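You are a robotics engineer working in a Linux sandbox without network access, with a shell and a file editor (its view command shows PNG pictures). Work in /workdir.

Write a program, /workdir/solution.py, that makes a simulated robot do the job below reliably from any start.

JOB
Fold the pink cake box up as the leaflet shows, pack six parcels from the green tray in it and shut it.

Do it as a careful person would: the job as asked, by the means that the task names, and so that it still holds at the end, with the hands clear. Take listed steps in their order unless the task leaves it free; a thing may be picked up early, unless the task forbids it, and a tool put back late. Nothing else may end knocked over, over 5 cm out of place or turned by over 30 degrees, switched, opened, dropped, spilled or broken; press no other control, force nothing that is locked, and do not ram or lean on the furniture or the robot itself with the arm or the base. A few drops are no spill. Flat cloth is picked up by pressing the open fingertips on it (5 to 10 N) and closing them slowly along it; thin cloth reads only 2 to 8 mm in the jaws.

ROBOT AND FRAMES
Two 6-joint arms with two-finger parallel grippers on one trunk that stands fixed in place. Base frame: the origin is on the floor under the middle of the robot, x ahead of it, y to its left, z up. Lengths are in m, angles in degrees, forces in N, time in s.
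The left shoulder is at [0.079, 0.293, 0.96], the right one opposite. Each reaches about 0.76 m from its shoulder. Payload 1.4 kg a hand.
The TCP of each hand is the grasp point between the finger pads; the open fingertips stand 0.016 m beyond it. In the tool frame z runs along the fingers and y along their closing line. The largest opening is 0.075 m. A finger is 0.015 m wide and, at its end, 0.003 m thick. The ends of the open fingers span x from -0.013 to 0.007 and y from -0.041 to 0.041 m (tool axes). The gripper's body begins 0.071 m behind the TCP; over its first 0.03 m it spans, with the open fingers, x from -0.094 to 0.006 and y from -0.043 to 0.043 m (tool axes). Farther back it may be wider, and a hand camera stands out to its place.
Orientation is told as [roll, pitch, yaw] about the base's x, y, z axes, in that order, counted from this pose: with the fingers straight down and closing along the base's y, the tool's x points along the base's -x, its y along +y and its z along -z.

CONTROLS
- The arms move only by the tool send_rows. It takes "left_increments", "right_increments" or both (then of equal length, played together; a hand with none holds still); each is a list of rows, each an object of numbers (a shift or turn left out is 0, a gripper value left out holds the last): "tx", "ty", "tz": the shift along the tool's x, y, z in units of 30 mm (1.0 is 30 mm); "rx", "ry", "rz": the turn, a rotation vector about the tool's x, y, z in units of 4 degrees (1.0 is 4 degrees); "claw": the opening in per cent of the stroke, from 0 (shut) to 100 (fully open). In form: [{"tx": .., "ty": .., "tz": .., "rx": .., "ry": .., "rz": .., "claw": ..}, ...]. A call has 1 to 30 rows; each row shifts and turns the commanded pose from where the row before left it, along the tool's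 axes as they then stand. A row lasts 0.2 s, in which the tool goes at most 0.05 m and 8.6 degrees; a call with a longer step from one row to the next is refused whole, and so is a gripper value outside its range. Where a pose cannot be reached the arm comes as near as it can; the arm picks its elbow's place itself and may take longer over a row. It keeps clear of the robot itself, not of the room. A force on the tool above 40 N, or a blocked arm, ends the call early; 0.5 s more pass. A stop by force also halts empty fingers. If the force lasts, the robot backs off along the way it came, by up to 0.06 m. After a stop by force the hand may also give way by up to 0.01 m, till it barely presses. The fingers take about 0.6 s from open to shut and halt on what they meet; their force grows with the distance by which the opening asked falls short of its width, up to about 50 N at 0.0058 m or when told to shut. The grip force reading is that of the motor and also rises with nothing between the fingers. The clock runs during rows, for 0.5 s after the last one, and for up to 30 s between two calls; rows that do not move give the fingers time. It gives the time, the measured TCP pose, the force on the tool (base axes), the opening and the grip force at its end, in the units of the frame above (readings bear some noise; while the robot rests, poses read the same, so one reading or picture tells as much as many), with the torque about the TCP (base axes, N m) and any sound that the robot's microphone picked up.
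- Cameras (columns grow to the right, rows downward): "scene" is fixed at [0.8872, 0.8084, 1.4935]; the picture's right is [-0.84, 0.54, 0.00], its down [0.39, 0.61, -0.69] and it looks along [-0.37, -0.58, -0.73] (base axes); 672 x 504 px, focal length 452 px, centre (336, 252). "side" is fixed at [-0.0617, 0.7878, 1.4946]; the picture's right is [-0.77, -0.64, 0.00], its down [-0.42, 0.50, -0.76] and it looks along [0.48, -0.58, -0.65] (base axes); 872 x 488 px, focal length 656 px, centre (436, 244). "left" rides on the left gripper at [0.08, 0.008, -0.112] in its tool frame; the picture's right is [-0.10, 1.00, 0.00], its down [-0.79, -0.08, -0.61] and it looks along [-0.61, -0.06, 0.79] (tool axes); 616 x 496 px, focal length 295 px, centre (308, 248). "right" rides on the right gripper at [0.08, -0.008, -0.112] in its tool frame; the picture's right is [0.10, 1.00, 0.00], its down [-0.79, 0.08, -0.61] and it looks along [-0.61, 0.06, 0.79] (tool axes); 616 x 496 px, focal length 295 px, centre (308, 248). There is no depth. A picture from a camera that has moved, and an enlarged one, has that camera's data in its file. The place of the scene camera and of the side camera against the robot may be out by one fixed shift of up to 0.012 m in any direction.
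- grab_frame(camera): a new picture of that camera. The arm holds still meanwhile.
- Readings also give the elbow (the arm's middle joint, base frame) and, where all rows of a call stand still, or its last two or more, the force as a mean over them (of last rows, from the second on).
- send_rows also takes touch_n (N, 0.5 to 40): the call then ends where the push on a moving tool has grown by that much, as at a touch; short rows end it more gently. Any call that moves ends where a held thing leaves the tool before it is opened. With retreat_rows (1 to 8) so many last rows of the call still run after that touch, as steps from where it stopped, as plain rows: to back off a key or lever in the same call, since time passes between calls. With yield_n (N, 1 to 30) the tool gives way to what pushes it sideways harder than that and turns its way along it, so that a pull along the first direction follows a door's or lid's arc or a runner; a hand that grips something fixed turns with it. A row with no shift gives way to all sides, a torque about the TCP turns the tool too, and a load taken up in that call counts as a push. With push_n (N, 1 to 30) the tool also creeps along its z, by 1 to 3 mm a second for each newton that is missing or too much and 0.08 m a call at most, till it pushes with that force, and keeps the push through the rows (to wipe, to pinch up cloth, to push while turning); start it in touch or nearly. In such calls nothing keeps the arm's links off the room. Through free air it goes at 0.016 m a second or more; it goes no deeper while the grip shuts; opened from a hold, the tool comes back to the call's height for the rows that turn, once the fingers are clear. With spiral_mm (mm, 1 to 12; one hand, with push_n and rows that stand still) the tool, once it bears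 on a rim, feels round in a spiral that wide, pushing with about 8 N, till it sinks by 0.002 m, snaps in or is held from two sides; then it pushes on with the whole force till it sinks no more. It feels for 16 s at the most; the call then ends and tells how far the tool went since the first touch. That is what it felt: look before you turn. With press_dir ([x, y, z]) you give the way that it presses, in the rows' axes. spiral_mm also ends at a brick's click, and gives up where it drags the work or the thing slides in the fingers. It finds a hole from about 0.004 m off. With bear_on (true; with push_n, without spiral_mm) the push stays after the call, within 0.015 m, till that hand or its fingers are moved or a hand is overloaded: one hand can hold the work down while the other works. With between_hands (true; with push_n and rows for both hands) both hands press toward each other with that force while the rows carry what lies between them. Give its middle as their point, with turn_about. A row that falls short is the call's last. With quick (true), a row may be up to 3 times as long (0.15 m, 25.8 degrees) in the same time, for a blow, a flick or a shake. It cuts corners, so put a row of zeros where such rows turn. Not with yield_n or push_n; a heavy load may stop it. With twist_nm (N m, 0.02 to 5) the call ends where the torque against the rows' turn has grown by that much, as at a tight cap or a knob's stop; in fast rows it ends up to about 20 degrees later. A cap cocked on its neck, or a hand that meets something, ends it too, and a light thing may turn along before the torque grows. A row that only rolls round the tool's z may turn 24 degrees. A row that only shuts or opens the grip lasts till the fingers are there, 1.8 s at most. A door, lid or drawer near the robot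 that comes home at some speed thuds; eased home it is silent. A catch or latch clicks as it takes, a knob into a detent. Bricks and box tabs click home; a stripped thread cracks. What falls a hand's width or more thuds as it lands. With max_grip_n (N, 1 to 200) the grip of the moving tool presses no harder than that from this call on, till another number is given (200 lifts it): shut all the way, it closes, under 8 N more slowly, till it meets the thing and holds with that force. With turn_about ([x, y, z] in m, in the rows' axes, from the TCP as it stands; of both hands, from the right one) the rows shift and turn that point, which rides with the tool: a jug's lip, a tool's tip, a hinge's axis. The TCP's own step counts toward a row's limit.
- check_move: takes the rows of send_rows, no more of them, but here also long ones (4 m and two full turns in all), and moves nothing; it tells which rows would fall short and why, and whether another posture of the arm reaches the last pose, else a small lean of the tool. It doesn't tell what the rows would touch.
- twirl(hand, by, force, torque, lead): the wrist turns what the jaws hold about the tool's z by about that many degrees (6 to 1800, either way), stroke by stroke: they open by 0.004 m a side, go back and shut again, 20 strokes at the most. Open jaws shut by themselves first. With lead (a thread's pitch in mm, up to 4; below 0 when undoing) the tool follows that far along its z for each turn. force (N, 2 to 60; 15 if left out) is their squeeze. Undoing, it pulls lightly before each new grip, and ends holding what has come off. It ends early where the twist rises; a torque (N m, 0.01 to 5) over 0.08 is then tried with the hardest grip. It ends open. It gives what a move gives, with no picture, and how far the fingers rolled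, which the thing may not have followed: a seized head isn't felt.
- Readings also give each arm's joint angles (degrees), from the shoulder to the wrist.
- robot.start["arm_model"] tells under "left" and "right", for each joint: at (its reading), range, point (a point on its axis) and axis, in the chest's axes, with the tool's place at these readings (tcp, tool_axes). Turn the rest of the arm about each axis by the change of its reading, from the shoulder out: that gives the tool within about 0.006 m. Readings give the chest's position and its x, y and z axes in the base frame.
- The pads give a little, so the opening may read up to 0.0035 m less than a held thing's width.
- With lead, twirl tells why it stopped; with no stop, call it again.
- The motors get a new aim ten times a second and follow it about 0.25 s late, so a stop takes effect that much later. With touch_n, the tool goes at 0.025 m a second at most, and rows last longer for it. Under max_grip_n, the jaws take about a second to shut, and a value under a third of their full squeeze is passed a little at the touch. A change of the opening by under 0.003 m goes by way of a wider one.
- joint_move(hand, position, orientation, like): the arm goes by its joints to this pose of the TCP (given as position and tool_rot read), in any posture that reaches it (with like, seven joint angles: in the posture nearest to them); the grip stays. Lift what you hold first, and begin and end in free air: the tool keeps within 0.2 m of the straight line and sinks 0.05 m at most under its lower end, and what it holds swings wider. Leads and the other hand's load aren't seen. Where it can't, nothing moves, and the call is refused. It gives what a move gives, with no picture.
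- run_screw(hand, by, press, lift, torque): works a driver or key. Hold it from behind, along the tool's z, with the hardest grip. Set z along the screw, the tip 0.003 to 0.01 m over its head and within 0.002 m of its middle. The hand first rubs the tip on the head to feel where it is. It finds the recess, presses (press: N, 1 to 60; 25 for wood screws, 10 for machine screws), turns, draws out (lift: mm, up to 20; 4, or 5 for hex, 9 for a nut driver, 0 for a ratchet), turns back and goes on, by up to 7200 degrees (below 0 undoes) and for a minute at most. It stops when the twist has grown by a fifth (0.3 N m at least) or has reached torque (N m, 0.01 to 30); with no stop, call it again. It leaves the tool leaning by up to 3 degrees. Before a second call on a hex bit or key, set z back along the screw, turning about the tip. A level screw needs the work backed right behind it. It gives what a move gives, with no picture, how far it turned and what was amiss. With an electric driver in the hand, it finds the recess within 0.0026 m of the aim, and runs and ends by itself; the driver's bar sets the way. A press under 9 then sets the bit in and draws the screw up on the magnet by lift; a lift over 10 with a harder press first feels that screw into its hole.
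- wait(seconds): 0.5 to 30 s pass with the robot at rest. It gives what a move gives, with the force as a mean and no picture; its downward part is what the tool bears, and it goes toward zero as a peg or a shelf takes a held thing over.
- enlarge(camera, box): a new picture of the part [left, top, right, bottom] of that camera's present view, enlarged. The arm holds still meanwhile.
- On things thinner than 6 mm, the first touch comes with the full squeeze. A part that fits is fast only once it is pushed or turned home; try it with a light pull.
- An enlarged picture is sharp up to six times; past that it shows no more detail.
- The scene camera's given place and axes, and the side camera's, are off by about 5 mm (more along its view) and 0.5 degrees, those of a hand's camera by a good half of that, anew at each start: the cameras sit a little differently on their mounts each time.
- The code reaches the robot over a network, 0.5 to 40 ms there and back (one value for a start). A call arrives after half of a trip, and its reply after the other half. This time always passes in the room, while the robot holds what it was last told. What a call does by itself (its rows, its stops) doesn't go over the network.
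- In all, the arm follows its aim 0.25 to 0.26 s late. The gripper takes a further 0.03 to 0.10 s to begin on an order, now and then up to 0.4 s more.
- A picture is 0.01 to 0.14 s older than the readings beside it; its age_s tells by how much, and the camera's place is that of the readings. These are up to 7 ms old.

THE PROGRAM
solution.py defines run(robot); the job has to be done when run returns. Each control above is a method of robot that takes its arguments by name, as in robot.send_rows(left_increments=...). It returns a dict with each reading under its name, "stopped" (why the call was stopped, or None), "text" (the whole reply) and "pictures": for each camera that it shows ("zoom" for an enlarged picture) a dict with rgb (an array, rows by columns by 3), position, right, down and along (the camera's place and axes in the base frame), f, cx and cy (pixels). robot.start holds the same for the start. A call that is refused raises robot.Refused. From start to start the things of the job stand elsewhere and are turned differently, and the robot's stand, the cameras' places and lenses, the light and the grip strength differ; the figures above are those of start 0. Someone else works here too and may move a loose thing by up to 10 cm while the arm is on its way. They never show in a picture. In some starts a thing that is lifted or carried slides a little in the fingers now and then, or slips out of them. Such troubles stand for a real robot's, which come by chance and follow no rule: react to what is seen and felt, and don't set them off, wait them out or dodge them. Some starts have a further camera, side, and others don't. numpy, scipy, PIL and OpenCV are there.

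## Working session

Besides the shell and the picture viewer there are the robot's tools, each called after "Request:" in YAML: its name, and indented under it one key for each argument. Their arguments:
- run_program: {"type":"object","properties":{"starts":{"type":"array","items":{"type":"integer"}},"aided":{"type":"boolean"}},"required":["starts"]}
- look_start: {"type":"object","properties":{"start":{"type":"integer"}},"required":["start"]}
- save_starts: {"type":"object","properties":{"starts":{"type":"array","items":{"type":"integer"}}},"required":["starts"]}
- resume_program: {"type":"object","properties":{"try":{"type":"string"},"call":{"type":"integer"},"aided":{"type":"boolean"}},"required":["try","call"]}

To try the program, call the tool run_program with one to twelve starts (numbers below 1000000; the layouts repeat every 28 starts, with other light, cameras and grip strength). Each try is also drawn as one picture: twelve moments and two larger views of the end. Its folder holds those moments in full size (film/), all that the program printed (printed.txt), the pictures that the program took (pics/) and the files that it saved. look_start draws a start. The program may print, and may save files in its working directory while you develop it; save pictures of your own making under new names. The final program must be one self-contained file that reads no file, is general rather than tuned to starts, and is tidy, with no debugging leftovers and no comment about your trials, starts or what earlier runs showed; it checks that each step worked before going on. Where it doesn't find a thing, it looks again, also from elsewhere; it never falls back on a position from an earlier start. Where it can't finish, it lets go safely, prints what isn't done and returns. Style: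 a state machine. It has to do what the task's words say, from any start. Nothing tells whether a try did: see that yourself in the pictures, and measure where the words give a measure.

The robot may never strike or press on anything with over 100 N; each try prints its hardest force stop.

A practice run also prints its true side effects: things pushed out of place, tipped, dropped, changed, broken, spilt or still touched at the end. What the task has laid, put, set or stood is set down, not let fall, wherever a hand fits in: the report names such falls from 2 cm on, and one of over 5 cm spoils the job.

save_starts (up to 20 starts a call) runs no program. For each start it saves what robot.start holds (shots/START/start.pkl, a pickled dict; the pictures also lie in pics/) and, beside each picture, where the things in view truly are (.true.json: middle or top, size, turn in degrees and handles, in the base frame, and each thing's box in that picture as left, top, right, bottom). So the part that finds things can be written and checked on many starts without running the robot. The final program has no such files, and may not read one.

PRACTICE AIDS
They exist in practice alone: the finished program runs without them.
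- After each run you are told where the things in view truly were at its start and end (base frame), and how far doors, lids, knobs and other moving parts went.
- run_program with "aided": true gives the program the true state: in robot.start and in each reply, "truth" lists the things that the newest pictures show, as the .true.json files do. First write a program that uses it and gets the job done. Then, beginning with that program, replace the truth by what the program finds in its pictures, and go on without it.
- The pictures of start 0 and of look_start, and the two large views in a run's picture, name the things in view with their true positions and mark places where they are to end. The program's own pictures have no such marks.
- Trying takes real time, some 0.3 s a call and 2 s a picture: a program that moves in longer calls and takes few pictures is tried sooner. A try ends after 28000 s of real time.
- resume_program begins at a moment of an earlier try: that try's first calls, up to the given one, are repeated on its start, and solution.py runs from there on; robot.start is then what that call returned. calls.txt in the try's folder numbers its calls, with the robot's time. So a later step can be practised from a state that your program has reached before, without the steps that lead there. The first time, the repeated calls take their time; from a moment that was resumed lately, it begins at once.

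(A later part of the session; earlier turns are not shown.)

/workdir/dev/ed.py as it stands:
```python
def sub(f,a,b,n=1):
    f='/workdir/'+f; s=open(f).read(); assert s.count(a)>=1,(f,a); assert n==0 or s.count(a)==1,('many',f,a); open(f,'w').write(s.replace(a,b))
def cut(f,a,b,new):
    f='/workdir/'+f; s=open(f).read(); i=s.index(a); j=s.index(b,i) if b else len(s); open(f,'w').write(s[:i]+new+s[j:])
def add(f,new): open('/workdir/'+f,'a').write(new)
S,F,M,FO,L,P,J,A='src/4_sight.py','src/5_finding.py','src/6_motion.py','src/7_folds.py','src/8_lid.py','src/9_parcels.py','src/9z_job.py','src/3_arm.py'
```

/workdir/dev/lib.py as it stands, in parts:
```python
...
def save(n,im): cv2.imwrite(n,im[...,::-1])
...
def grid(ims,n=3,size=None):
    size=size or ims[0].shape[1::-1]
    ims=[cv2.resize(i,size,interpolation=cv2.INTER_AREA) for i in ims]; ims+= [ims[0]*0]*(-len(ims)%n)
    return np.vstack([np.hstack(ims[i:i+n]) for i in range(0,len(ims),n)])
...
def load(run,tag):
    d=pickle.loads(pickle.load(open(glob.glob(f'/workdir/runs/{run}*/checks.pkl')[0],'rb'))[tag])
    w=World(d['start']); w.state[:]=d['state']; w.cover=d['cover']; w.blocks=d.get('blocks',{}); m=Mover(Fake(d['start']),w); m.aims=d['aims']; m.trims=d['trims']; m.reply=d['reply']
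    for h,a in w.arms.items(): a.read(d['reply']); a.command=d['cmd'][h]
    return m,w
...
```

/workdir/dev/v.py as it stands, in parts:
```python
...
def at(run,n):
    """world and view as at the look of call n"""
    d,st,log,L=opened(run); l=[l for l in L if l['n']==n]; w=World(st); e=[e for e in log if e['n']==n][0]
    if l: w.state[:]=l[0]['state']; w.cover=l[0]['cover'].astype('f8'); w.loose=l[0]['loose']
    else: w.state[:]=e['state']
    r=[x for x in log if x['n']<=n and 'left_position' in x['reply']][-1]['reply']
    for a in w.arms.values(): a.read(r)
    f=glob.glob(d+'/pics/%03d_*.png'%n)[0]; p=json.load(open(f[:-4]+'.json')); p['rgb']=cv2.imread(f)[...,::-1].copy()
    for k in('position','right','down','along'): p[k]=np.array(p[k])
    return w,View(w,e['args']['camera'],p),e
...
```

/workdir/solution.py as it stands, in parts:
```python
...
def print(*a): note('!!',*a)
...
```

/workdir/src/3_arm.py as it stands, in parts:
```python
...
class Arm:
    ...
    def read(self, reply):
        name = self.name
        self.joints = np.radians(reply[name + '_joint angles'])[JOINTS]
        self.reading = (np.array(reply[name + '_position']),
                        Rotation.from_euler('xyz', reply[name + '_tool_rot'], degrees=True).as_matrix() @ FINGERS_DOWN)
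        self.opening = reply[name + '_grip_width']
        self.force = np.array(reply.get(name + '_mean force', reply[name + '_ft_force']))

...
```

```bash
cd /workdir && python3 dev/v.py 069_start0 43 125 nea,nfe,nbe; grep -h "STOP" runs/069*/log.txt | cut -c1-90
```

```text
43 settle l2 [-149 0 8|-75 -1 11] F[-0 1 2] w74.2/0 box[10 3 -0 -1] nea=0 nfe=0 nbe=0 
44 nip l4 [-152 -1 0|-77 -2 3] F[-0 1 20] w74.2/0 box[10 3 -0 -1] nea=0 nfe=0 nbe=0 
45 nip l5 [-145 -2 2|-79 -2 4] F[0 2 9] w66.5/6 box[8 4 -0 -1] nea=0 nfe=0 nbe=0 row 5 
46 nip l10 [-120 1 32|-77 0 1] F[-3 -0 19] w52.9/0 box[9 3 -0 -1] nea=0 nfe=0 nbe=0 
47 nip l9 [-143 2 74|-70 3 62] F[-0 -0 -2] w73.7/0 box[8 4 -0 -1] nea=0 nfe=0 nbe=0 
48 travel l6 [45 1 86] F[-5 -1 1] w0.0/38 box[8 4 -0 -1] nea=0 
52 travel l9 [-151 -0 11|-77 0 14] F[-0 -1 1] w74.0/0 box[9 3 -0 -1] nea=0 nfe=0 nbe=0 
55 settle l2 [-150 0 7|-76 1 10] F[-1 -1 2] w74.0/0 box[10 4 -0 -1] nea=0 nfe=0 nbe=0 
56 settle l2 [-148 1 7|-74 1 10] F[-1 -1 1] w74.0/0 box[10 4 -0 -1] nea=0 nfe=0 nbe=0 
57 nip l4 [-150 0 1|-76 0 3] F[1 3 19] w73.7/0 box[10 4 -0 -1] nea=0 nfe=0 nbe=0 
58 nip l5 [-145 0 0|-78 0 3] F[-5 3 24] w67.1/10 box[8 4 -0 -1] nea=0 nfe=0 nbe=0 
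59 nip l10 [-122 3 35|-76 2 2] F[-6 -1 14] w56.8/0 box[9 4 -0 -1] nea=15 nfe=0 nbe=0 
60 nip l9 [-143 2 76|-70 3 64] F[-1 0 -2] w74.2/0 box[9 4 -0 -1] nea=15 nfe=0 nbe=0 
61 travel l6 [49 2 89] F[-4 -1 -0] w0.0/39 box[9 4 -0 -1] nea=15 
65 travel l30 [-77 1 28|-151 0 30] F[-1 1 1] w74.5/0 box[9 3 -0 -0] nea=15 nfe=0 nbe=0 
66 travel l1 [-73 2 28|-147 1 29] F[-0 -0 2] w74.5/0 box[9 3 -0 -0] nea=15 nfe=0 nbe=0 
69 settle l2 [-72 1 24|-147 1 25] F[-0 1 1] w74.5/0 box[10 8 -0 -0] nea=15 nfe=0 nbe=0 
70 nip l5 [-78 -1 3|-152 -1 4] F[-5 -3 25] w74.1/0 box[10 8 -0 -0] nea=15 nfe=0 nbe=0 
71 nip l5 [-78 -1 2|-143 -1 4] F[-4 -2 24] w65.5/5 box[10 8 -0 -0] nea=15 nfe=0 nbe=0 
72 nip l7 [-75 -1 3|-125 -1 28] F[-6 3 15] w56.4/5 box[12 8 -0 -0] nea=48 nfe=0 nbe=0 
73 nip l6 [-76 -2 5|-111 -2 34] F[2 0 4] w44.7/2 box[28 9 -0 2] nea=43 nfe=0 nbe=0 row 5 
74 nip l [-76 -2 5|-109 -2 32] F[-1 0 1] w42.6/0 box[28 9 -0 2] nea=23 nfe=0 nbe=0 
75 nip l11 [-66 2 63|-140 2 74] F[-0 -0 -1] w74.2/0 box[28 9 1 2] nea=23 nfe=0 nbe=0 
76 travel l2 [-80 2 85] F[-2 1 0] w0.0/38 box[28 9 1 2] nea=23 nfe=0 nbe=0 
80 travel l6 [-67 4 32|-141 4 32] F[-0 0 2] w73.9/0 box[10 2 1 -0] nea=23 nfe=0 nbe=0 
83 settle l2 [-71 5 31|-145 5 31] F[2 0 -2] w73.9/0 box[11 2 1 0] nea=23 nfe=0 nbe=0 
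84 settle l2 [-70 5 33|-144 5 32] F[2 1 -2] w73.9/0 box[11 2 1 0] nea=23 nfe=0 nbe=0 
85 nip l5 [-74 4 3|-147 4 3] F[-4 -3 15] w73.7/0 box[11 2 -0 0] nea=23 nfe=0 nbe=0 
86 nip l5 [-75 4 3|-140 4 3] F[-0 -3 15] w65.6/5 box[11 2 -0 0] nea=23 nfe=0 nbe=0 
87 nip l7 [-72 4 3|-123 4 27] F[-5 1 18] w56.2/5 box[11 2 -0 0] nea=59 nfe=0 nbe=0 
88 nip l6 [-66 3 1|-91 3 30] F[-6 1 15] w38.3/0 box[11 2 -0 0] nea=108 nfe=0 nbe=0 
89 nip l [-66 3 1|-89 4 28] F[-6 1 15] w35.4/0 box[11 2 -0 0] nea=112 nfe=0 nbe=0 
90 nip l12 [-66 9 68|-139 8 78] F[1 -0 -1] w74.2/0 box[11 2 -0 0] nea=62 nfe=0 nbe=0 
91 travel l2 [-85 8 90] F[-3 -0 0] w0.0/39 box[11 2 -0 0] nea=62 nfe=0 nbe=0 
95 travel l4 [-54 2 60|-128 2 60] F[2 0 -0] w73.7/0 box[10 2 -0 -0] nea=62 nfe=0 nbe=0 
98 settle l2 [-52 1 56|-126 1 56] F[-2 -1 1] w73.7/0 box[10 1 -0 -0] nea=62 nfe=0 nbe=0 
99 settle l2 [-50 -0 55|-124 1 55] F[-2 -1 2] w73.7/0 box[10 1 -0 -0] nea=62 nfe=0 nbe=0 
100 nip l7 [-51 -2 3|-125 -2 3] F[-2 -0 13] w73.5/0 box[10 1 -0 -0] nea=62 nfe=0 nbe=0 
101 nip l5 [-54 -3 3|-98 -3 3] F[-5 -0 19] w44.4/0 box[10 1 -0 -0] nea=86 nfe=0 nbe=0 
102 nip l6 [-50 -3 3|-100 -2 22] F[-6 1 15] w53.4/0 box[10 1 -0 -0] nea=94 nfe=0 nbe=0 
103 nip l6 [-48 -3 1|-83 -2 29] F[-9 1 14] w45.2/0 box[10 1 -0 -0] nea=112 nfe=0 nbe=0 
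104 nip l6 [-49 -3 2|-66 -3 16] F[-9 -1 15] w21.9/7 box[13 1 -0 -0] nea=139 nfe=-5 nbe=-5 
105 nip l [-50 -3 2|-65 -3 14] F[-6 0 14] w20.1/5 box[14 2 -0 -0] nea=141 nfe=-10 nbe=-10 
106 nip l12 [-45 1 66|-119 0 77] F[0 -1 -1] w74.4/0 box[14 2 -0 -0] nea=82 nfe=-0 nbe=-0 
107 travel l3 [-18 -0 89] F[-3 1 0] w0.0/38 box[14 2 -0 -0] nea=82 nfe=-0 nbe=-0 
111 travel l3 [-49 -1 65|-123 -2 65] F[2 1 -2] w74.2/0 box[11 2 -0 -0] nea=82 nfe=-0 nbe=-0 
114 settle l2 [-50 0 61|-124 0 61] F[0 -0 2] w74.2/0 box[11 1 -0 -1] nea=82 nfe=-0 nbe=-0 
115 settle l2 [-50 1 60|-124 1 60] F[-1 -2 1] w74.2/0 box[11 1 -0 -1] nea=82 nfe=-0 nbe=-0 
116 nip l8 [-53 0 2|-126 -0 2] F[-6 -2 24] w73.8/0 box[11 1 -0 -1] nea=82 nfe=-0 nbe=-0 
117 nip l5 [-53 -1 2|-98 -0 2] F[-6 -2 23] w44.4/0 box[10 1 -0 -1] nea=87 nfe=-0 nbe=-0 
118 nip l6 [-50 -1 2|-99 -0 21] F[-3 0 21] w52.8/0 box[10 1 -0 -1] nea=95 nfe=-0 nbe=-0 
119 nip l6 [-45 -1 0|-79 -0 27] F[-3 1 20] w43.5/0 box[10 1 -0 -1] nea=118 nfe=-0 nbe=-0 
120 nip l6 [-55 -1 5|-67 -0 16] F[-9 -0 16] w16.2/7 box[10 1 -0 -1] nea=141 nfe=-9 nbe=-10 
121 nip l [-54 -1 4|-66 -0 14] F[-4 1 15] w15.9/6 box[10 1 -0 -1] nea=145 nfe=-20 nbe=-20 
122 nip l12 [-46 3 63|-119 3 74] F[1 -0 -2] w74.2/0 box[10 1 -0 -1] nea=86 nfe=-4 nbe=-4 
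123 travel l3 [-21 0 87] F[-3 1 0] w0.0/39 box[10 1 -0 -1] nea=86 nfe=-4 nbe=-4 
45 STOP nip<fold_flap<near_side stopped in row 5 (left hand): the force on the tool passed
73 STOP nip<fold_flap<near_side stopped in row 5 (left hand): the force on the tool passed
157 STOP nip<fold_flap<far_side stopped in row 10 (left hand): the force on the tool passe
201 STOP nip<fold_flap<far_side stopped in row 6 (left hand): the force on the tool passed
144 STOP nip<fold_flap<far_side stopped in row 2 (left hand): the force on the tool passed
177 STOP nip<fold_flap<far_side stopped in row 2 (left hand): the force on the tool passed
75 STOP nip<fold_flap<near_side stopped in row 6 (left hand): the held thing left the tool
133 STOP realign<nip<fold_flap<far_side stopped (left hand): the held thing left the tool;
164 STOP nip<fold_flap<far_side stopped in row 5 (left hand): the force on the tool passed
57 STOP nip<fold_flap<near_side stopped in row 3 (left hand): the force on the tool passed
127 STOP nip<fold_flap<far_side stopped in row 4 (left hand): the force on the tool passed
```

```bash
cd /workdir && python3 dev/v.py 069_start0 141 222 far,ffe,fbe
```

```text
141 settle l2 [148 1 11|74 0 13] F[-2 -1 2] w74.0/0 box[10 -0 -0 -0] far=0 ffe=0 fbe=0 
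142 settle l2 [149 0 8|75 -0 11] F[-5 0 1] w74.0/0 box[10 -0 -0 -0] far=0 ffe=0 fbe=0 
143 nip l4 [148 0 -1|75 -0 2] F[-0 -1 17] w73.6/0 box[10 -0 -0 -0] far=0 ffe=0 fbe=0 
144 nip l5 [142 -0 -3|75 -1 -0] F[1 -0 23] w67.3/7 box[11 -0 -0 -0] far=0 ffe=0 fbe=0 
145 nip l10 [110 -0 23|64 -0 -7] F[-6 -0 30] w54.3/0 box[12 0 -0 -0] far=7 ffe=0 fbe=0 
146 nip l9 [154 -1 74|81 -1 59] F[1 -0 -1] w74.2/0 box[20 1 -0 1] far=7 ffe=0 fbe=0 
147 travel l6 [-46 1 79] F[2 1 -1] w0.0/39 box[20 1 -0 1] far=7 
151 travel l8 [146 1 19|72 1 22] F[-0 -1 2] w74.5/0 box[10 -0 -0 0] far=7 ffe=0 fbe=0 
154 settle l2 [148 -1 13|74 -0 16] F[-6 0 1] w74.5/0 box[9 -1 -0 -0] far=7 ffe=0 fbe=0 
155 nip l4 [148 -0 -1|74 -0 3] F[-1 -1 17] w74.0/0 box[9 -1 -0 -0] far=7 ffe=0 fbe=0 
156 nip l5 [140 -1 -4|76 -1 -1] F[4 -1 26] w63.6/6 box[10 -2 -0 -0] far=7 ffe=0 fbe=0 
157 nip l10 [124 -1 34|82 -1 3] F[-4 0 8] w51.8/0 box[9 -1 -0 -1] far=24 ffe=0 fbe=0 row 10
158 nip l9 [145 2 66|72 2 56] F[-1 -1 -3] w74.2/0 box[9 -1 -0 -1] far=24 ffe=0 fbe=0 
159 travel l6 [-54 2 83] F[4 1 -1] w0.0/34 box[9 -1 -0 -1] far=24 
163 travel l8 [135 2 26|61 1 30] F[0 -0 2] w74.4/0 box[11 -0 -0 -1] far=24 ffe=0 fbe=0 
166 settle l2 [143 0 28|69 0 31] F[-5 -0 1] w74.4/0 box[10 -0 -0 -1] far=24 ffe=0 fbe=0 
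167 settle l2 [143 0 29|69 -0 32] F[-7 0 1] w74.4/0 box[10 -0 -0 -1] far=24 ffe=0 fbe=0 
168 nip l5 [139 -0 -0|65 -0 4] F[-0 -0 15] w74.0/0 box[9 -0 -0 -1] far=23 ffe=0 fbe=0 
169 nip l5 [134 -0 -2|67 -0 0] F[4 -1 22] w67.1/10 box[9 -0 -0 -1] far=25 ffe=0 fbe=0 
170 nip l7 [114 -2 19|61 -2 -2] F[1 0 26] w57.3/5 box[9 -0 -0 -1] far=64 ffe=0 fbe=0 
171 nip l6 [84 -3 22|59 -3 -3] F[5 -1 15] w35.6/0 box[8 -0 -0 -1] far=112 ffe=0 fbe=0 
172 nip l [87 -4 26|59 -4 -3] F[4 0 16] w39.9/0 box[8 -0 -0 -1] far=107 ffe=0 fbe=0 
173 nip l12 [147 -1 73|73 -1 62] F[-0 1 -1] w74.4/0 box[9 -0 -0 -1] far=60 ffe=0 fbe=0 
174 travel l2 [84 2 82] F[4 -1 -1] w0.0/34 box[9 -0 -0 -1] far=60 ffe=0 fbe=0 
178 travel l3 [125 -0 55|51 -1 58] F[-5 -1 -1] w73.9/0 box[11 -0 -0 -1] far=60 ffe=0 fbe=0 
181 settle l2 [124 -0 52|50 -0 56] F[-2 0 1] w73.9/0 box[11 -0 -0 -1] far=60 ffe=0 fbe=0 
182 nip l7 [117 -1 -0|44 -2 4] F[-5 -0 15] w73.5/0 box[9 -0 -0 -1] far=60 ffe=0 fbe=0 
183 nip l5 [94 -1 0|49 -0 1] F[4 -1 18] w44.9/0 box[10 -0 -0 -1] far=84 ffe=0 fbe=0 
184 nip l6 [96 -3 18|43 -3 -1] F[4 -1 19] w55.8/0 box[10 -0 -0 -1] far=90 ffe=0 fbe=0 
185 nip l6 [74 -4 24|37 -4 -2] F[6 1 16] w45.1/0 box[5 0 -0 -1] far=112 ffe=0 fbe=0 
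186 nip l6 [56 -5 11|38 -5 -2] F[6 1 14] w21.5/7 box[-1 1 -1 -2] far=139 ffe=-5 fbe=-5 
187 nip l [55 -5 11|38 -5 -2] F[4 1 15] w21.1/5 box[-2 1 -1 -2] far=140 ffe=-12 fbe=-12 
188 nip l12 [128 1 73|54 1 63] F[-0 -1 -2] w74.1/0 box[-1 1 -1 -2] far=82 ffe=1 fbe=1 
189 travel l3 [24 1 88] F[3 -0 -1] w0.0/34 box[-1 1 -1 -2] far=82 ffe=1 fbe=1 
193 travel l3 [126 0 64|52 -0 67] F[-5 1 -0] w73.7/0 box[11 0 -0 -1] far=82 ffe=1 fbe=1 
196 settle l2 [121 0 59|48 0 63] F[1 -1 2] w73.7/0 box[11 -0 -0 -1] far=82 ffe=1 fbe=1 
197 settle l2 [121 1 56|48 0 60] F[-5 0 1] w73.7/0 box[11 -0 -0 -1] far=82 ffe=1 fbe=1 
198 nip l8 [118 -1 -0|45 -1 4] F[-1 -0 16] w73.3/0 box[11 -0 -0 -1] far=82 ffe=1 fbe=1 
199 nip l5 [94 -1 -1|49 -1 1] F[4 -0 19] w45.1/1 box[13 -1 -0 -1] far=88 ffe=1 fbe=1 
200 nip l6 [96 -2 17|43 -2 -1] F[1 -1 23] w55.5/0 box[13 -1 -0 -1] far=93 ffe=1 fbe=1 
201 nip l6 [89 -3 32|49 -2 4] F[-2 -0 5] w49.0/0 box[12 -0 -0 -1] far=109 ffe=1 fbe=1 row 6 
202 nip l6 [53 -5 6|42 -5 -2] F[4 -0 18] w13.8/7 box[-8 3 -1 -3] far=139 ffe=-6 fbe=-6 
203 nip l [53 -4 7|41 -4 -3] F[6 -0 15] w15.8/0 box[-11 2 -1 -3] far=130 ffe=-1 fbe=-1 
204 nip l12 [123 0 69|50 -0 58] F[1 -1 -2] w74.4/0 box[-10 2 -1 -3] far=82 ffe=-1 fbe=-1 
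205 travel l3 [16 3 79] F[3 -1 -1] w0.0/39 box[-10 2 -1 -3] far=82 ffe=-1 fbe=-1 
209 travel l3 [120 2 58|46 1 60] F[-5 1 0] w73.9/0 box[11 1 -0 -0] far=82 ffe=-1 fbe=-1 
212 settle l2 [124 -1 58|50 -0 60] F[-4 1 1] w73.9/0 box[10 1 -0 -0] far=82 ffe=-1 fbe=-1 
213 nip l8 [116 -2 -0|43 -1 3] F[-4 -0 18] w73.4/0 box[10 1 -0 -0] far=82 ffe=-1 fbe=-1 
214 nip l5 [94 -1 -0|46 -1 1] F[5 -1 21] w47.6/15 box[13 0 -0 -0] far=97 ffe=-1 fbe=-1 
215 nip l6 [90 -2 15|40 -1 -1] F[1 -0 25] w52.6/0 box[13 0 -0 -0] far=100 ffe=-1 fbe=-1 
216 nip l6 [72 -4 22|40 -4 -2] F[4 0 17] w40.6/0 box[13 0 -0 -0] far=124 ffe=-1 fbe=-1 
217 nip l6 [51 -5 5|45 -5 1] F[5 1 16] w7.2/7 box[-13 4 -1 -3] far=137 ffe=-3 fbe=-3 
218 nip l [51 -5 5|45 -5 0] F[4 0 15] w7.6/6 box[-14 4 -1 -3] far=137 ffe=-3 fbe=-3 
219 nip l13 [127 -1 74|54 -1 62] F[0 -1 -1] w74.2/0 box[-11 4 -1 -3] far=82 ffe=-1 fbe=-1 
220 travel l3 [23 -2 82] F[3 -0 -1] w0.0/39 box[-11 4 -1 -3] far=82 ffe=-1 fbe=-1 
```

```bash
cd /workdir && python3 - <<'E'
import pickle,glob
for d in sorted(glob.glob('runs/069*')):
    st,pics,log,L=pickle.load(open(d+'/log.pkl','rb'))
    for e in log:
        s=e['reply'].get('stopped')
        if s: print(d[-8:],e['n'],[x for x in e['where'] if x[0]=='nip'],e['args'],s[:200])
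E
cat runs/069_start0/printed.txt | tail -5; grep -n "def nip(" runs/069_start0/solution.py; sed -n 44,47p runs/069_start0/calls.txt | cut -c1-300
```

```text
9_start0 45 [('nip', 1307)] {'left_increments': 5, 'max_grip_n': 9} stopped in row 5 (left hand): the force on the tool passed its limit at 40 N (the readings are from after the stop); the commanded pose is now the measured one
9_start0 73 [('nip', 1311)] {'left_increments': 6, 'max_grip_n': 7} stopped in row 5 (left hand): the force on the tool passed its limit at 40 N (the readings are from after the stop); the commanded pose is now the measured one
9_start0 157 [('nip', 1311)] {'left_increments': 10, 'max_grip_n': 13} stopped in row 10 (left hand): the force on the tool passed its limit at 40 N (the readings are from after the stop); the commanded pose is now the measured one
9_start0 201 [('nip', 1304)] {'left_increments': 6} stopped in row 6 (left hand): the force on the tool passed its limit at 40 N (the readings are from after the stop); the commanded pose is now the measured one
_start18 144 [('nip', 1304)] {'left_increments': 6} stopped in row 2 (left hand): the force on the tool passed its limit at 40 N (the readings are from after the stop); the commanded pose is now the measured one
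_start18 177 [('nip', 1317)] {'left_increments': 12, 'max_grip_n': 200} stopped in row 2 (left hand): the force on the tool passed its limit at 40 N (the readings are from after the stop); the commanded pose is now the measured one
_start23 75 [('nip', 1304)] {'left_increments': 6} stopped in row 6 (left hand): the held thing left the tool; the commanded pose is now the measured one
_start23 133 [('nip', 1311)] {'hand': 'left', 'position': [0.5317, 0.2359, 0.7461], 'orientation': [-53.7, -1.4, 83.2], 'like': [1.2, 49.0, 0.0, 129.8, -52.5, 86.3, 85.5]} stopped (left hand): the held thing left the tool; the commanded pose is now the measured one
_start23 164 [('nip', 1304)] {'left_increments': 6} stopped in row 5 (left hand): the force on the tool passed its limit at 42 N (the readings are from after the stop); the commanded pose is now the measured one
9_start5 57 [('nip', 1307)] {'left_increments': 5, 'max_grip_n': 9} stopped in row 3 (left hand): the force on the tool passed its limit at 40 N (the readings are from after the stop); the commanded pose is now the measured one
9_start5 127 [('nip', 1311)] {'left_increments': 6, 'max_grip_n': 7} stopped in row 4 (left hand): the force on the tool passed its limit at 40 N (the readings are from after the stop); the commanded pose is now the measured one
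560 END recover t=1030 {'ears': 5}
1259:def nip(mover, hinge, goal):
44 77.3 s send_rows
45 78.7 s send_rows
46 81.3 s send_rows
47 83.6 s send_rows
```

```bash
cd /workdir && python3 dev/v.py 069_start5 40 75 nea | grep -v "settle\|travel"; python3 dev/v.py 069_start18 136 180 far | grep -v "settle\|travel"
```

```text
44 nip l4 [-77 -1 2|-151 -1 -1] F[-2 -1 12] w74.1/0 box[7 -0 -1 -0] nea=0 
45 nip l5 [-77 -0 1|-144 -1 -1] F[-6 -3 24] w66.5/10 box[6 -1 -1 -0] nea=0 
46 nip l10 [-76 -2 2|-122 -2 35] F[-6 1 16] w56.8/0 box[7 -0 -1 -0] nea=16 
47 nip l9 [-68 -4 64|-141 -4 76] F[-0 -0 -1] w73.8/0 box[7 -0 -1 -0] nea=16 
56 nip l5 [-150 -5 4|-76 -5 3] F[-1 3 16] w74.3/0 box[6 -2 -1 -1] nea=16 
57 nip l5 [-143 -6 5|-76 -6 4] F[-1 3 9] w66.5/6 box[6 -3 -1 -1] nea=17 row 3 
58 nip l7 [-128 -5 28|-77 -5 3] F[-4 -1 19] w57.3/6 box[7 -4 -1 -1] nea=50 
59 nip l6 [-105 -4 38|-76 -4 2] F[-8 -3 16] w45.8/5 box[17 -2 -0 -1] nea=70 
60 nip l [-104 -4 38|-76 -4 2] F[-8 -2 16] w45.8/5 box[17 -2 -0 -1] nea=70 
61 nip l11 [-141 -7 76|-68 -7 65] F[1 0 -1] w74.3/0 box[17 -2 -0 -1] nea=37 
71 nip l6 [-140 1 3|-66 1 2] F[-2 2 18] w73.8/0 box[6 0 -1 -0] nea=37 
72 nip l5 [-108 2 3|-76 2 2] F[-5 1 22] w32.0/0 box[12 1 -0 -0] nea=70 
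73 nip l6 [-111 2 19|-72 2 2] F[-7 -2 14] w41.9/0 box[11 0 -0 -0] nea=76 
74 nip l6 [-96 2 25|-68 3 1] F[-7 -1 16] w36.1/0 box[14 1 -0 -0] nea=98 
75 nip l6 [-76 3 8|-67 3 1] F[-10 -1 16] w11.0/0 box[16 1 -0 -0] nea=128 
140 nip l7 [128 -0 2|53 -1 3] F[-3 0 13] w74.2/0 box[1 0 -1 -0] far=43 
141 nip l5 [94 -1 1|55 -1 1] F[3 -1 22] w38.9/0 box[1 0 -1 -0] far=81 
142 nip l6 [94 -1 15|49 -0 -2] F[-1 -0 27] w48.8/0 box[1 0 -1 -0] far=89 
143 nip l6 [80 -1 21|48 -1 -4] F[-1 0 24] w40.9/0 box[0 0 -1 -0] far=109 
144 nip l6 [82 -1 24|58 -1 4] F[-3 -1 8] w31.0/1 box[1 0 -1 -0] far=120 row 2 
145 nip l [85 -1 28|61 -1 7] F[1 -0 4] w31.7/1 box[-1 -0 -1 -1] far=112 
146 nip l11 [128 -1 70|55 -1 57] F[-0 -1 -1] w74.6/0 box[-1 -0 -1 -1] far=63 
155 nip l7 [118 1 -0|45 1 3] F[-5 -1 14] w73.3/0 box[5 -2 0 -0] far=63 
156 nip l5 [94 0 -0|46 0 1] F[7 -1 20] w48.8/20 box[8 -1 -0 1] far=93 
157 nip l6 [91 -0 17|40 1 -0] F[1 -1 25] w53.5/0 box[8 -1 -0 1] far=101 
158 nip l6 [76 0 25|39 1 -2] F[1 -1 23] w45.5/0 box[8 -1 -0 -0] far=119 
159 nip l6 [64 -2 15|46 -2 2] F[7 1 13] w22.1/7 box[6 -1 -1 -0] far=141 
160 nip l [61 -1 13|44 -1 0] F[5 1 14] w21.8/6 box[5 -1 -1 -0] far=146 
161 nip l12 [126 -1 74|53 -1 61] F[0 0 -1] w73.9/0 box[6 -1 0 -0] far=85 
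171 nip l8 [120 0 0|47 -0 3] F[2 -1 16] w73.3/0 box[6 -1 -1 -0] far=85 
172 nip l5 [95 -0 -1|47 -0 1] F[7 -2 21] w47.9/15 box[10 -1 -0 -0] far=100 
173 nip l6 [94 -1 17|41 0 -1] F[1 -0 25] w55.8/0 box[9 -1 -0 -0] far=98 
174 nip l6 [76 0 23|41 1 -3] F[-2 0 24] w44.2/0 box[9 -1 -0 -0] far=120 
175 nip l6 [65 -1 14|50 -1 2] F[7 -1 15] w18.5/7 box[8 -0 -0 -0] far=144 
176 nip l [63 -2 12|49 -1 1] F[6 -0 15] w18.5/7 box[8 -1 -1 -0] far=148 
177 nip l12 [73 -2 22|56 -2 7] F[2 0 4] w22.4/1 box[7 -1 -1 -0] far=138 row 2 
```

```bash
cd /workdir && cat dev/lib.py; ls runs/069_start0/pics | sed -n 150,190p | tr '\n' ' '
```

```text
import glob,pickle,sys,time
for _f in sorted(glob.glob('/workdir/src/*.py')): exec(compile(open(_f).read(),_f,'exec'))
np.set_printoptions(suppress=True,linewidth=200,precision=2)
def save(n,im): cv2.imwrite(n,im[...,::-1])
def overlay(w,v):
    im=v.rgb.copy(); _,px,_,seen,_=w.edges(v,w.frames())
    for u in px[seen]: cv2.circle(im,(int(u[0]),int(u[1])),1,(0,0,255),-1)
    cs,_=cv2.findContours(v.hidden.astype('u1'),cv2.RETR_LIST,cv2.CHAIN_APPROX_SIMPLE); cv2.drawContours(im,cs,-1,(0,255,0),1)
    return im
def grid(ims,n=3,size=None):
    size=size or ims[0].shape[1::-1]
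    ims=[cv2.resize(i,size,interpolation=cv2.INTER_AREA) for i in ims]; ims+= [ims[0]*0]*(-len(ims)%n)
    return np.vstack([np.hstack(ims[i:i+n]) for i in range(0,len(ims),n)])
class Fake:
    def __init__(s,start): s.start=start
def load(run,tag):
    d=pickle.loads(pickle.load(open(glob.glob(f'/workdir/runs/{run}*/checks.pkl')[0],'rb'))[tag])
    w=World(d['start']); w.state[:]=d['state']; w.cover=d['cover']; w.blocks=d.get('blocks',{}); m=Mover(Fake(d['start']),w); m.aims=d['aims']; m.trims=d['trims']; m.reply=d['reply']
    for h,a in w.arms.items(): a.read(d['reply']); a.command=d['cmd'][h]
    return m,w
def looks(run):
    start,L=pickle.load(open(glob.glob(f'/workdir/runs/{run}*/looks.pkl')[0],'rb'))
    return start,L
def at_look(start,l):
    w=World(start); w.state[:]=l['state']; w.cover=l['cover'].astype('f8')
    for h,a in w.arms.items(): a.read(l['reply'])
    return w,View(w,l['cam'],l['pic'])
SHORT={'near':'left side','far':'right side','near wing':'left lid wing','far wing':'right lid wing','rim':'wall top','inner':'inner wall','front':'front wall','back':'back wall','near front ear':'left front ear','far front ear':'right front ear','near back ear':'left back ear','far back ear':'right back ear','lid':'box lid','tuck':'tuck'}
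def tnow(l,part):
    r=[t['now'] for t in l['truth'] or [] if t['name'].endswith(SHORT.get(part,part)) and 'now' in t]
    return r[0] if r else None
import json
def start(k): return pickle.load(open(f'/workdir/shots/{k}/start.pkl','rb'))
def truth(k):
    T=[]
    for f in sorted(glob.glob(f'/workdir/shots/{k}/pics/*.true.json')):
        d=json.load(open(f))
        for t in (d if isinstance(d,list) else d.get('things')):
            if not any(t['name']==u['name'] and t.get('centre')==u.get('centre') for u in T): T.append(t)
    return T
def thing(k,name): return [t for t in truth(k) if t['name']==name]
362_left.png 373_left.json 373_left.png 374_zoom.json 374_zoom.png 378_right.json 378_right.png 381_left.json 381_left.png 392_left.json 392_left.png 393_zoom.json 393_zoom.png 397_right.json 397_right.png 400_left.json 400_left.png 412_left.json 412_left.png 413_zoom.json 413_zoom.png 417_right.json 417_right.png 420_left.json 420_left.png 431_left.json 431_left.png 432_zoom.json 432_zoom.png 435_left.json 435_left.png 439_right.json 439_right.png 443_left.json 443_left.png 455_left.json 455_left.png 456_zoom.json 456_zoom.png 461_right.json 461_right.png 
```

```bash
cd /workdir && python3 - <<'E'
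import pickle,glob
d='runs/069_start0'
st,pics,log,L=pickle.load(open(d+'/log.pkl','rb'))
a=[(e['n'],e['args']['camera']) for e in log if e['call'] in('grab_frame','enlarge')]
b=sorted(f.split('/')[-1][:-4] for f in glob.glob(d+'/pics/*.png'))
print(len(a),len(b)); print(a[:12],b[:14]); print(a[-5:],b[-5:])
E
sed -n 1,12p runs/069_start0/calls.txt; tail -2 runs/069_start0/calls.txt; grep -n "start" runs/069_start0/pics/003_left.json | head -3
```

```text
124 128
[(4, 'left'), (7, 'left'), (10, 'left'), (14, 'left'), (18, 'right'), (21, 'right'), (24, 'right'), (27, 'right'), (30, 'right'), (34, 'left'), (39, 'left'), (42, 'left')] ['000_left', '000_right', '000_scene', '000_side', '004_left', '008_left', '012_left', '017_left', '022_right', '026_right', '030_right', '033_right', '037_right', '042_left']
[(544, 'left'), (549, 'left'), (552, 'left'), (557, 'left'), (560, 'left')] ['600_left', '605_left', '608_left', '613_left', '616_left']
1 2.0 s send_rows
2 3.9 s send_rows
3 4.9 s wait
4 4.9 s grab_frame
5 7.9 s send_rows
6 8.9 s wait
7 8.9 s grab_frame
8 13.9 s send_rows
9 14.9 s wait
10 14.9 s grab_frame
11 21.7 s send_rows
12 22.4 s send_rows
559 1029.9 s wait
560 1029.9 s grab_framegrep: runs/069_start0/pics/003_left.json: No such file or directory
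```

```bash
cd /workdir && python3 - <<'E'
exec(open('/workdir/dev/ed.py').read())
sub('dev/v.py',"f=glob.glob(d+'/pics/%03d_*.png'%n)[0];","shots=[x['n'] for x in log if x['call'] in('grab_frame','enlarge')]; f=sorted(glob.glob(d+'/pics/*.png'))[-len(shots):][shots.index(n)];")
E
cat > /tmp/a.py <<'E'
__name__='x'
exec(open('/workdir/dev/v.py').read())
ims=[]
for n in (253,254,290,291,309,310):
    w,v,e=at('069_start0',n); ims.append(v.rgb)
save('/tmp/a.png',grid(ims,3,(616,480)))
E
python3 /tmp/a.py
```

```text
(no output)
```

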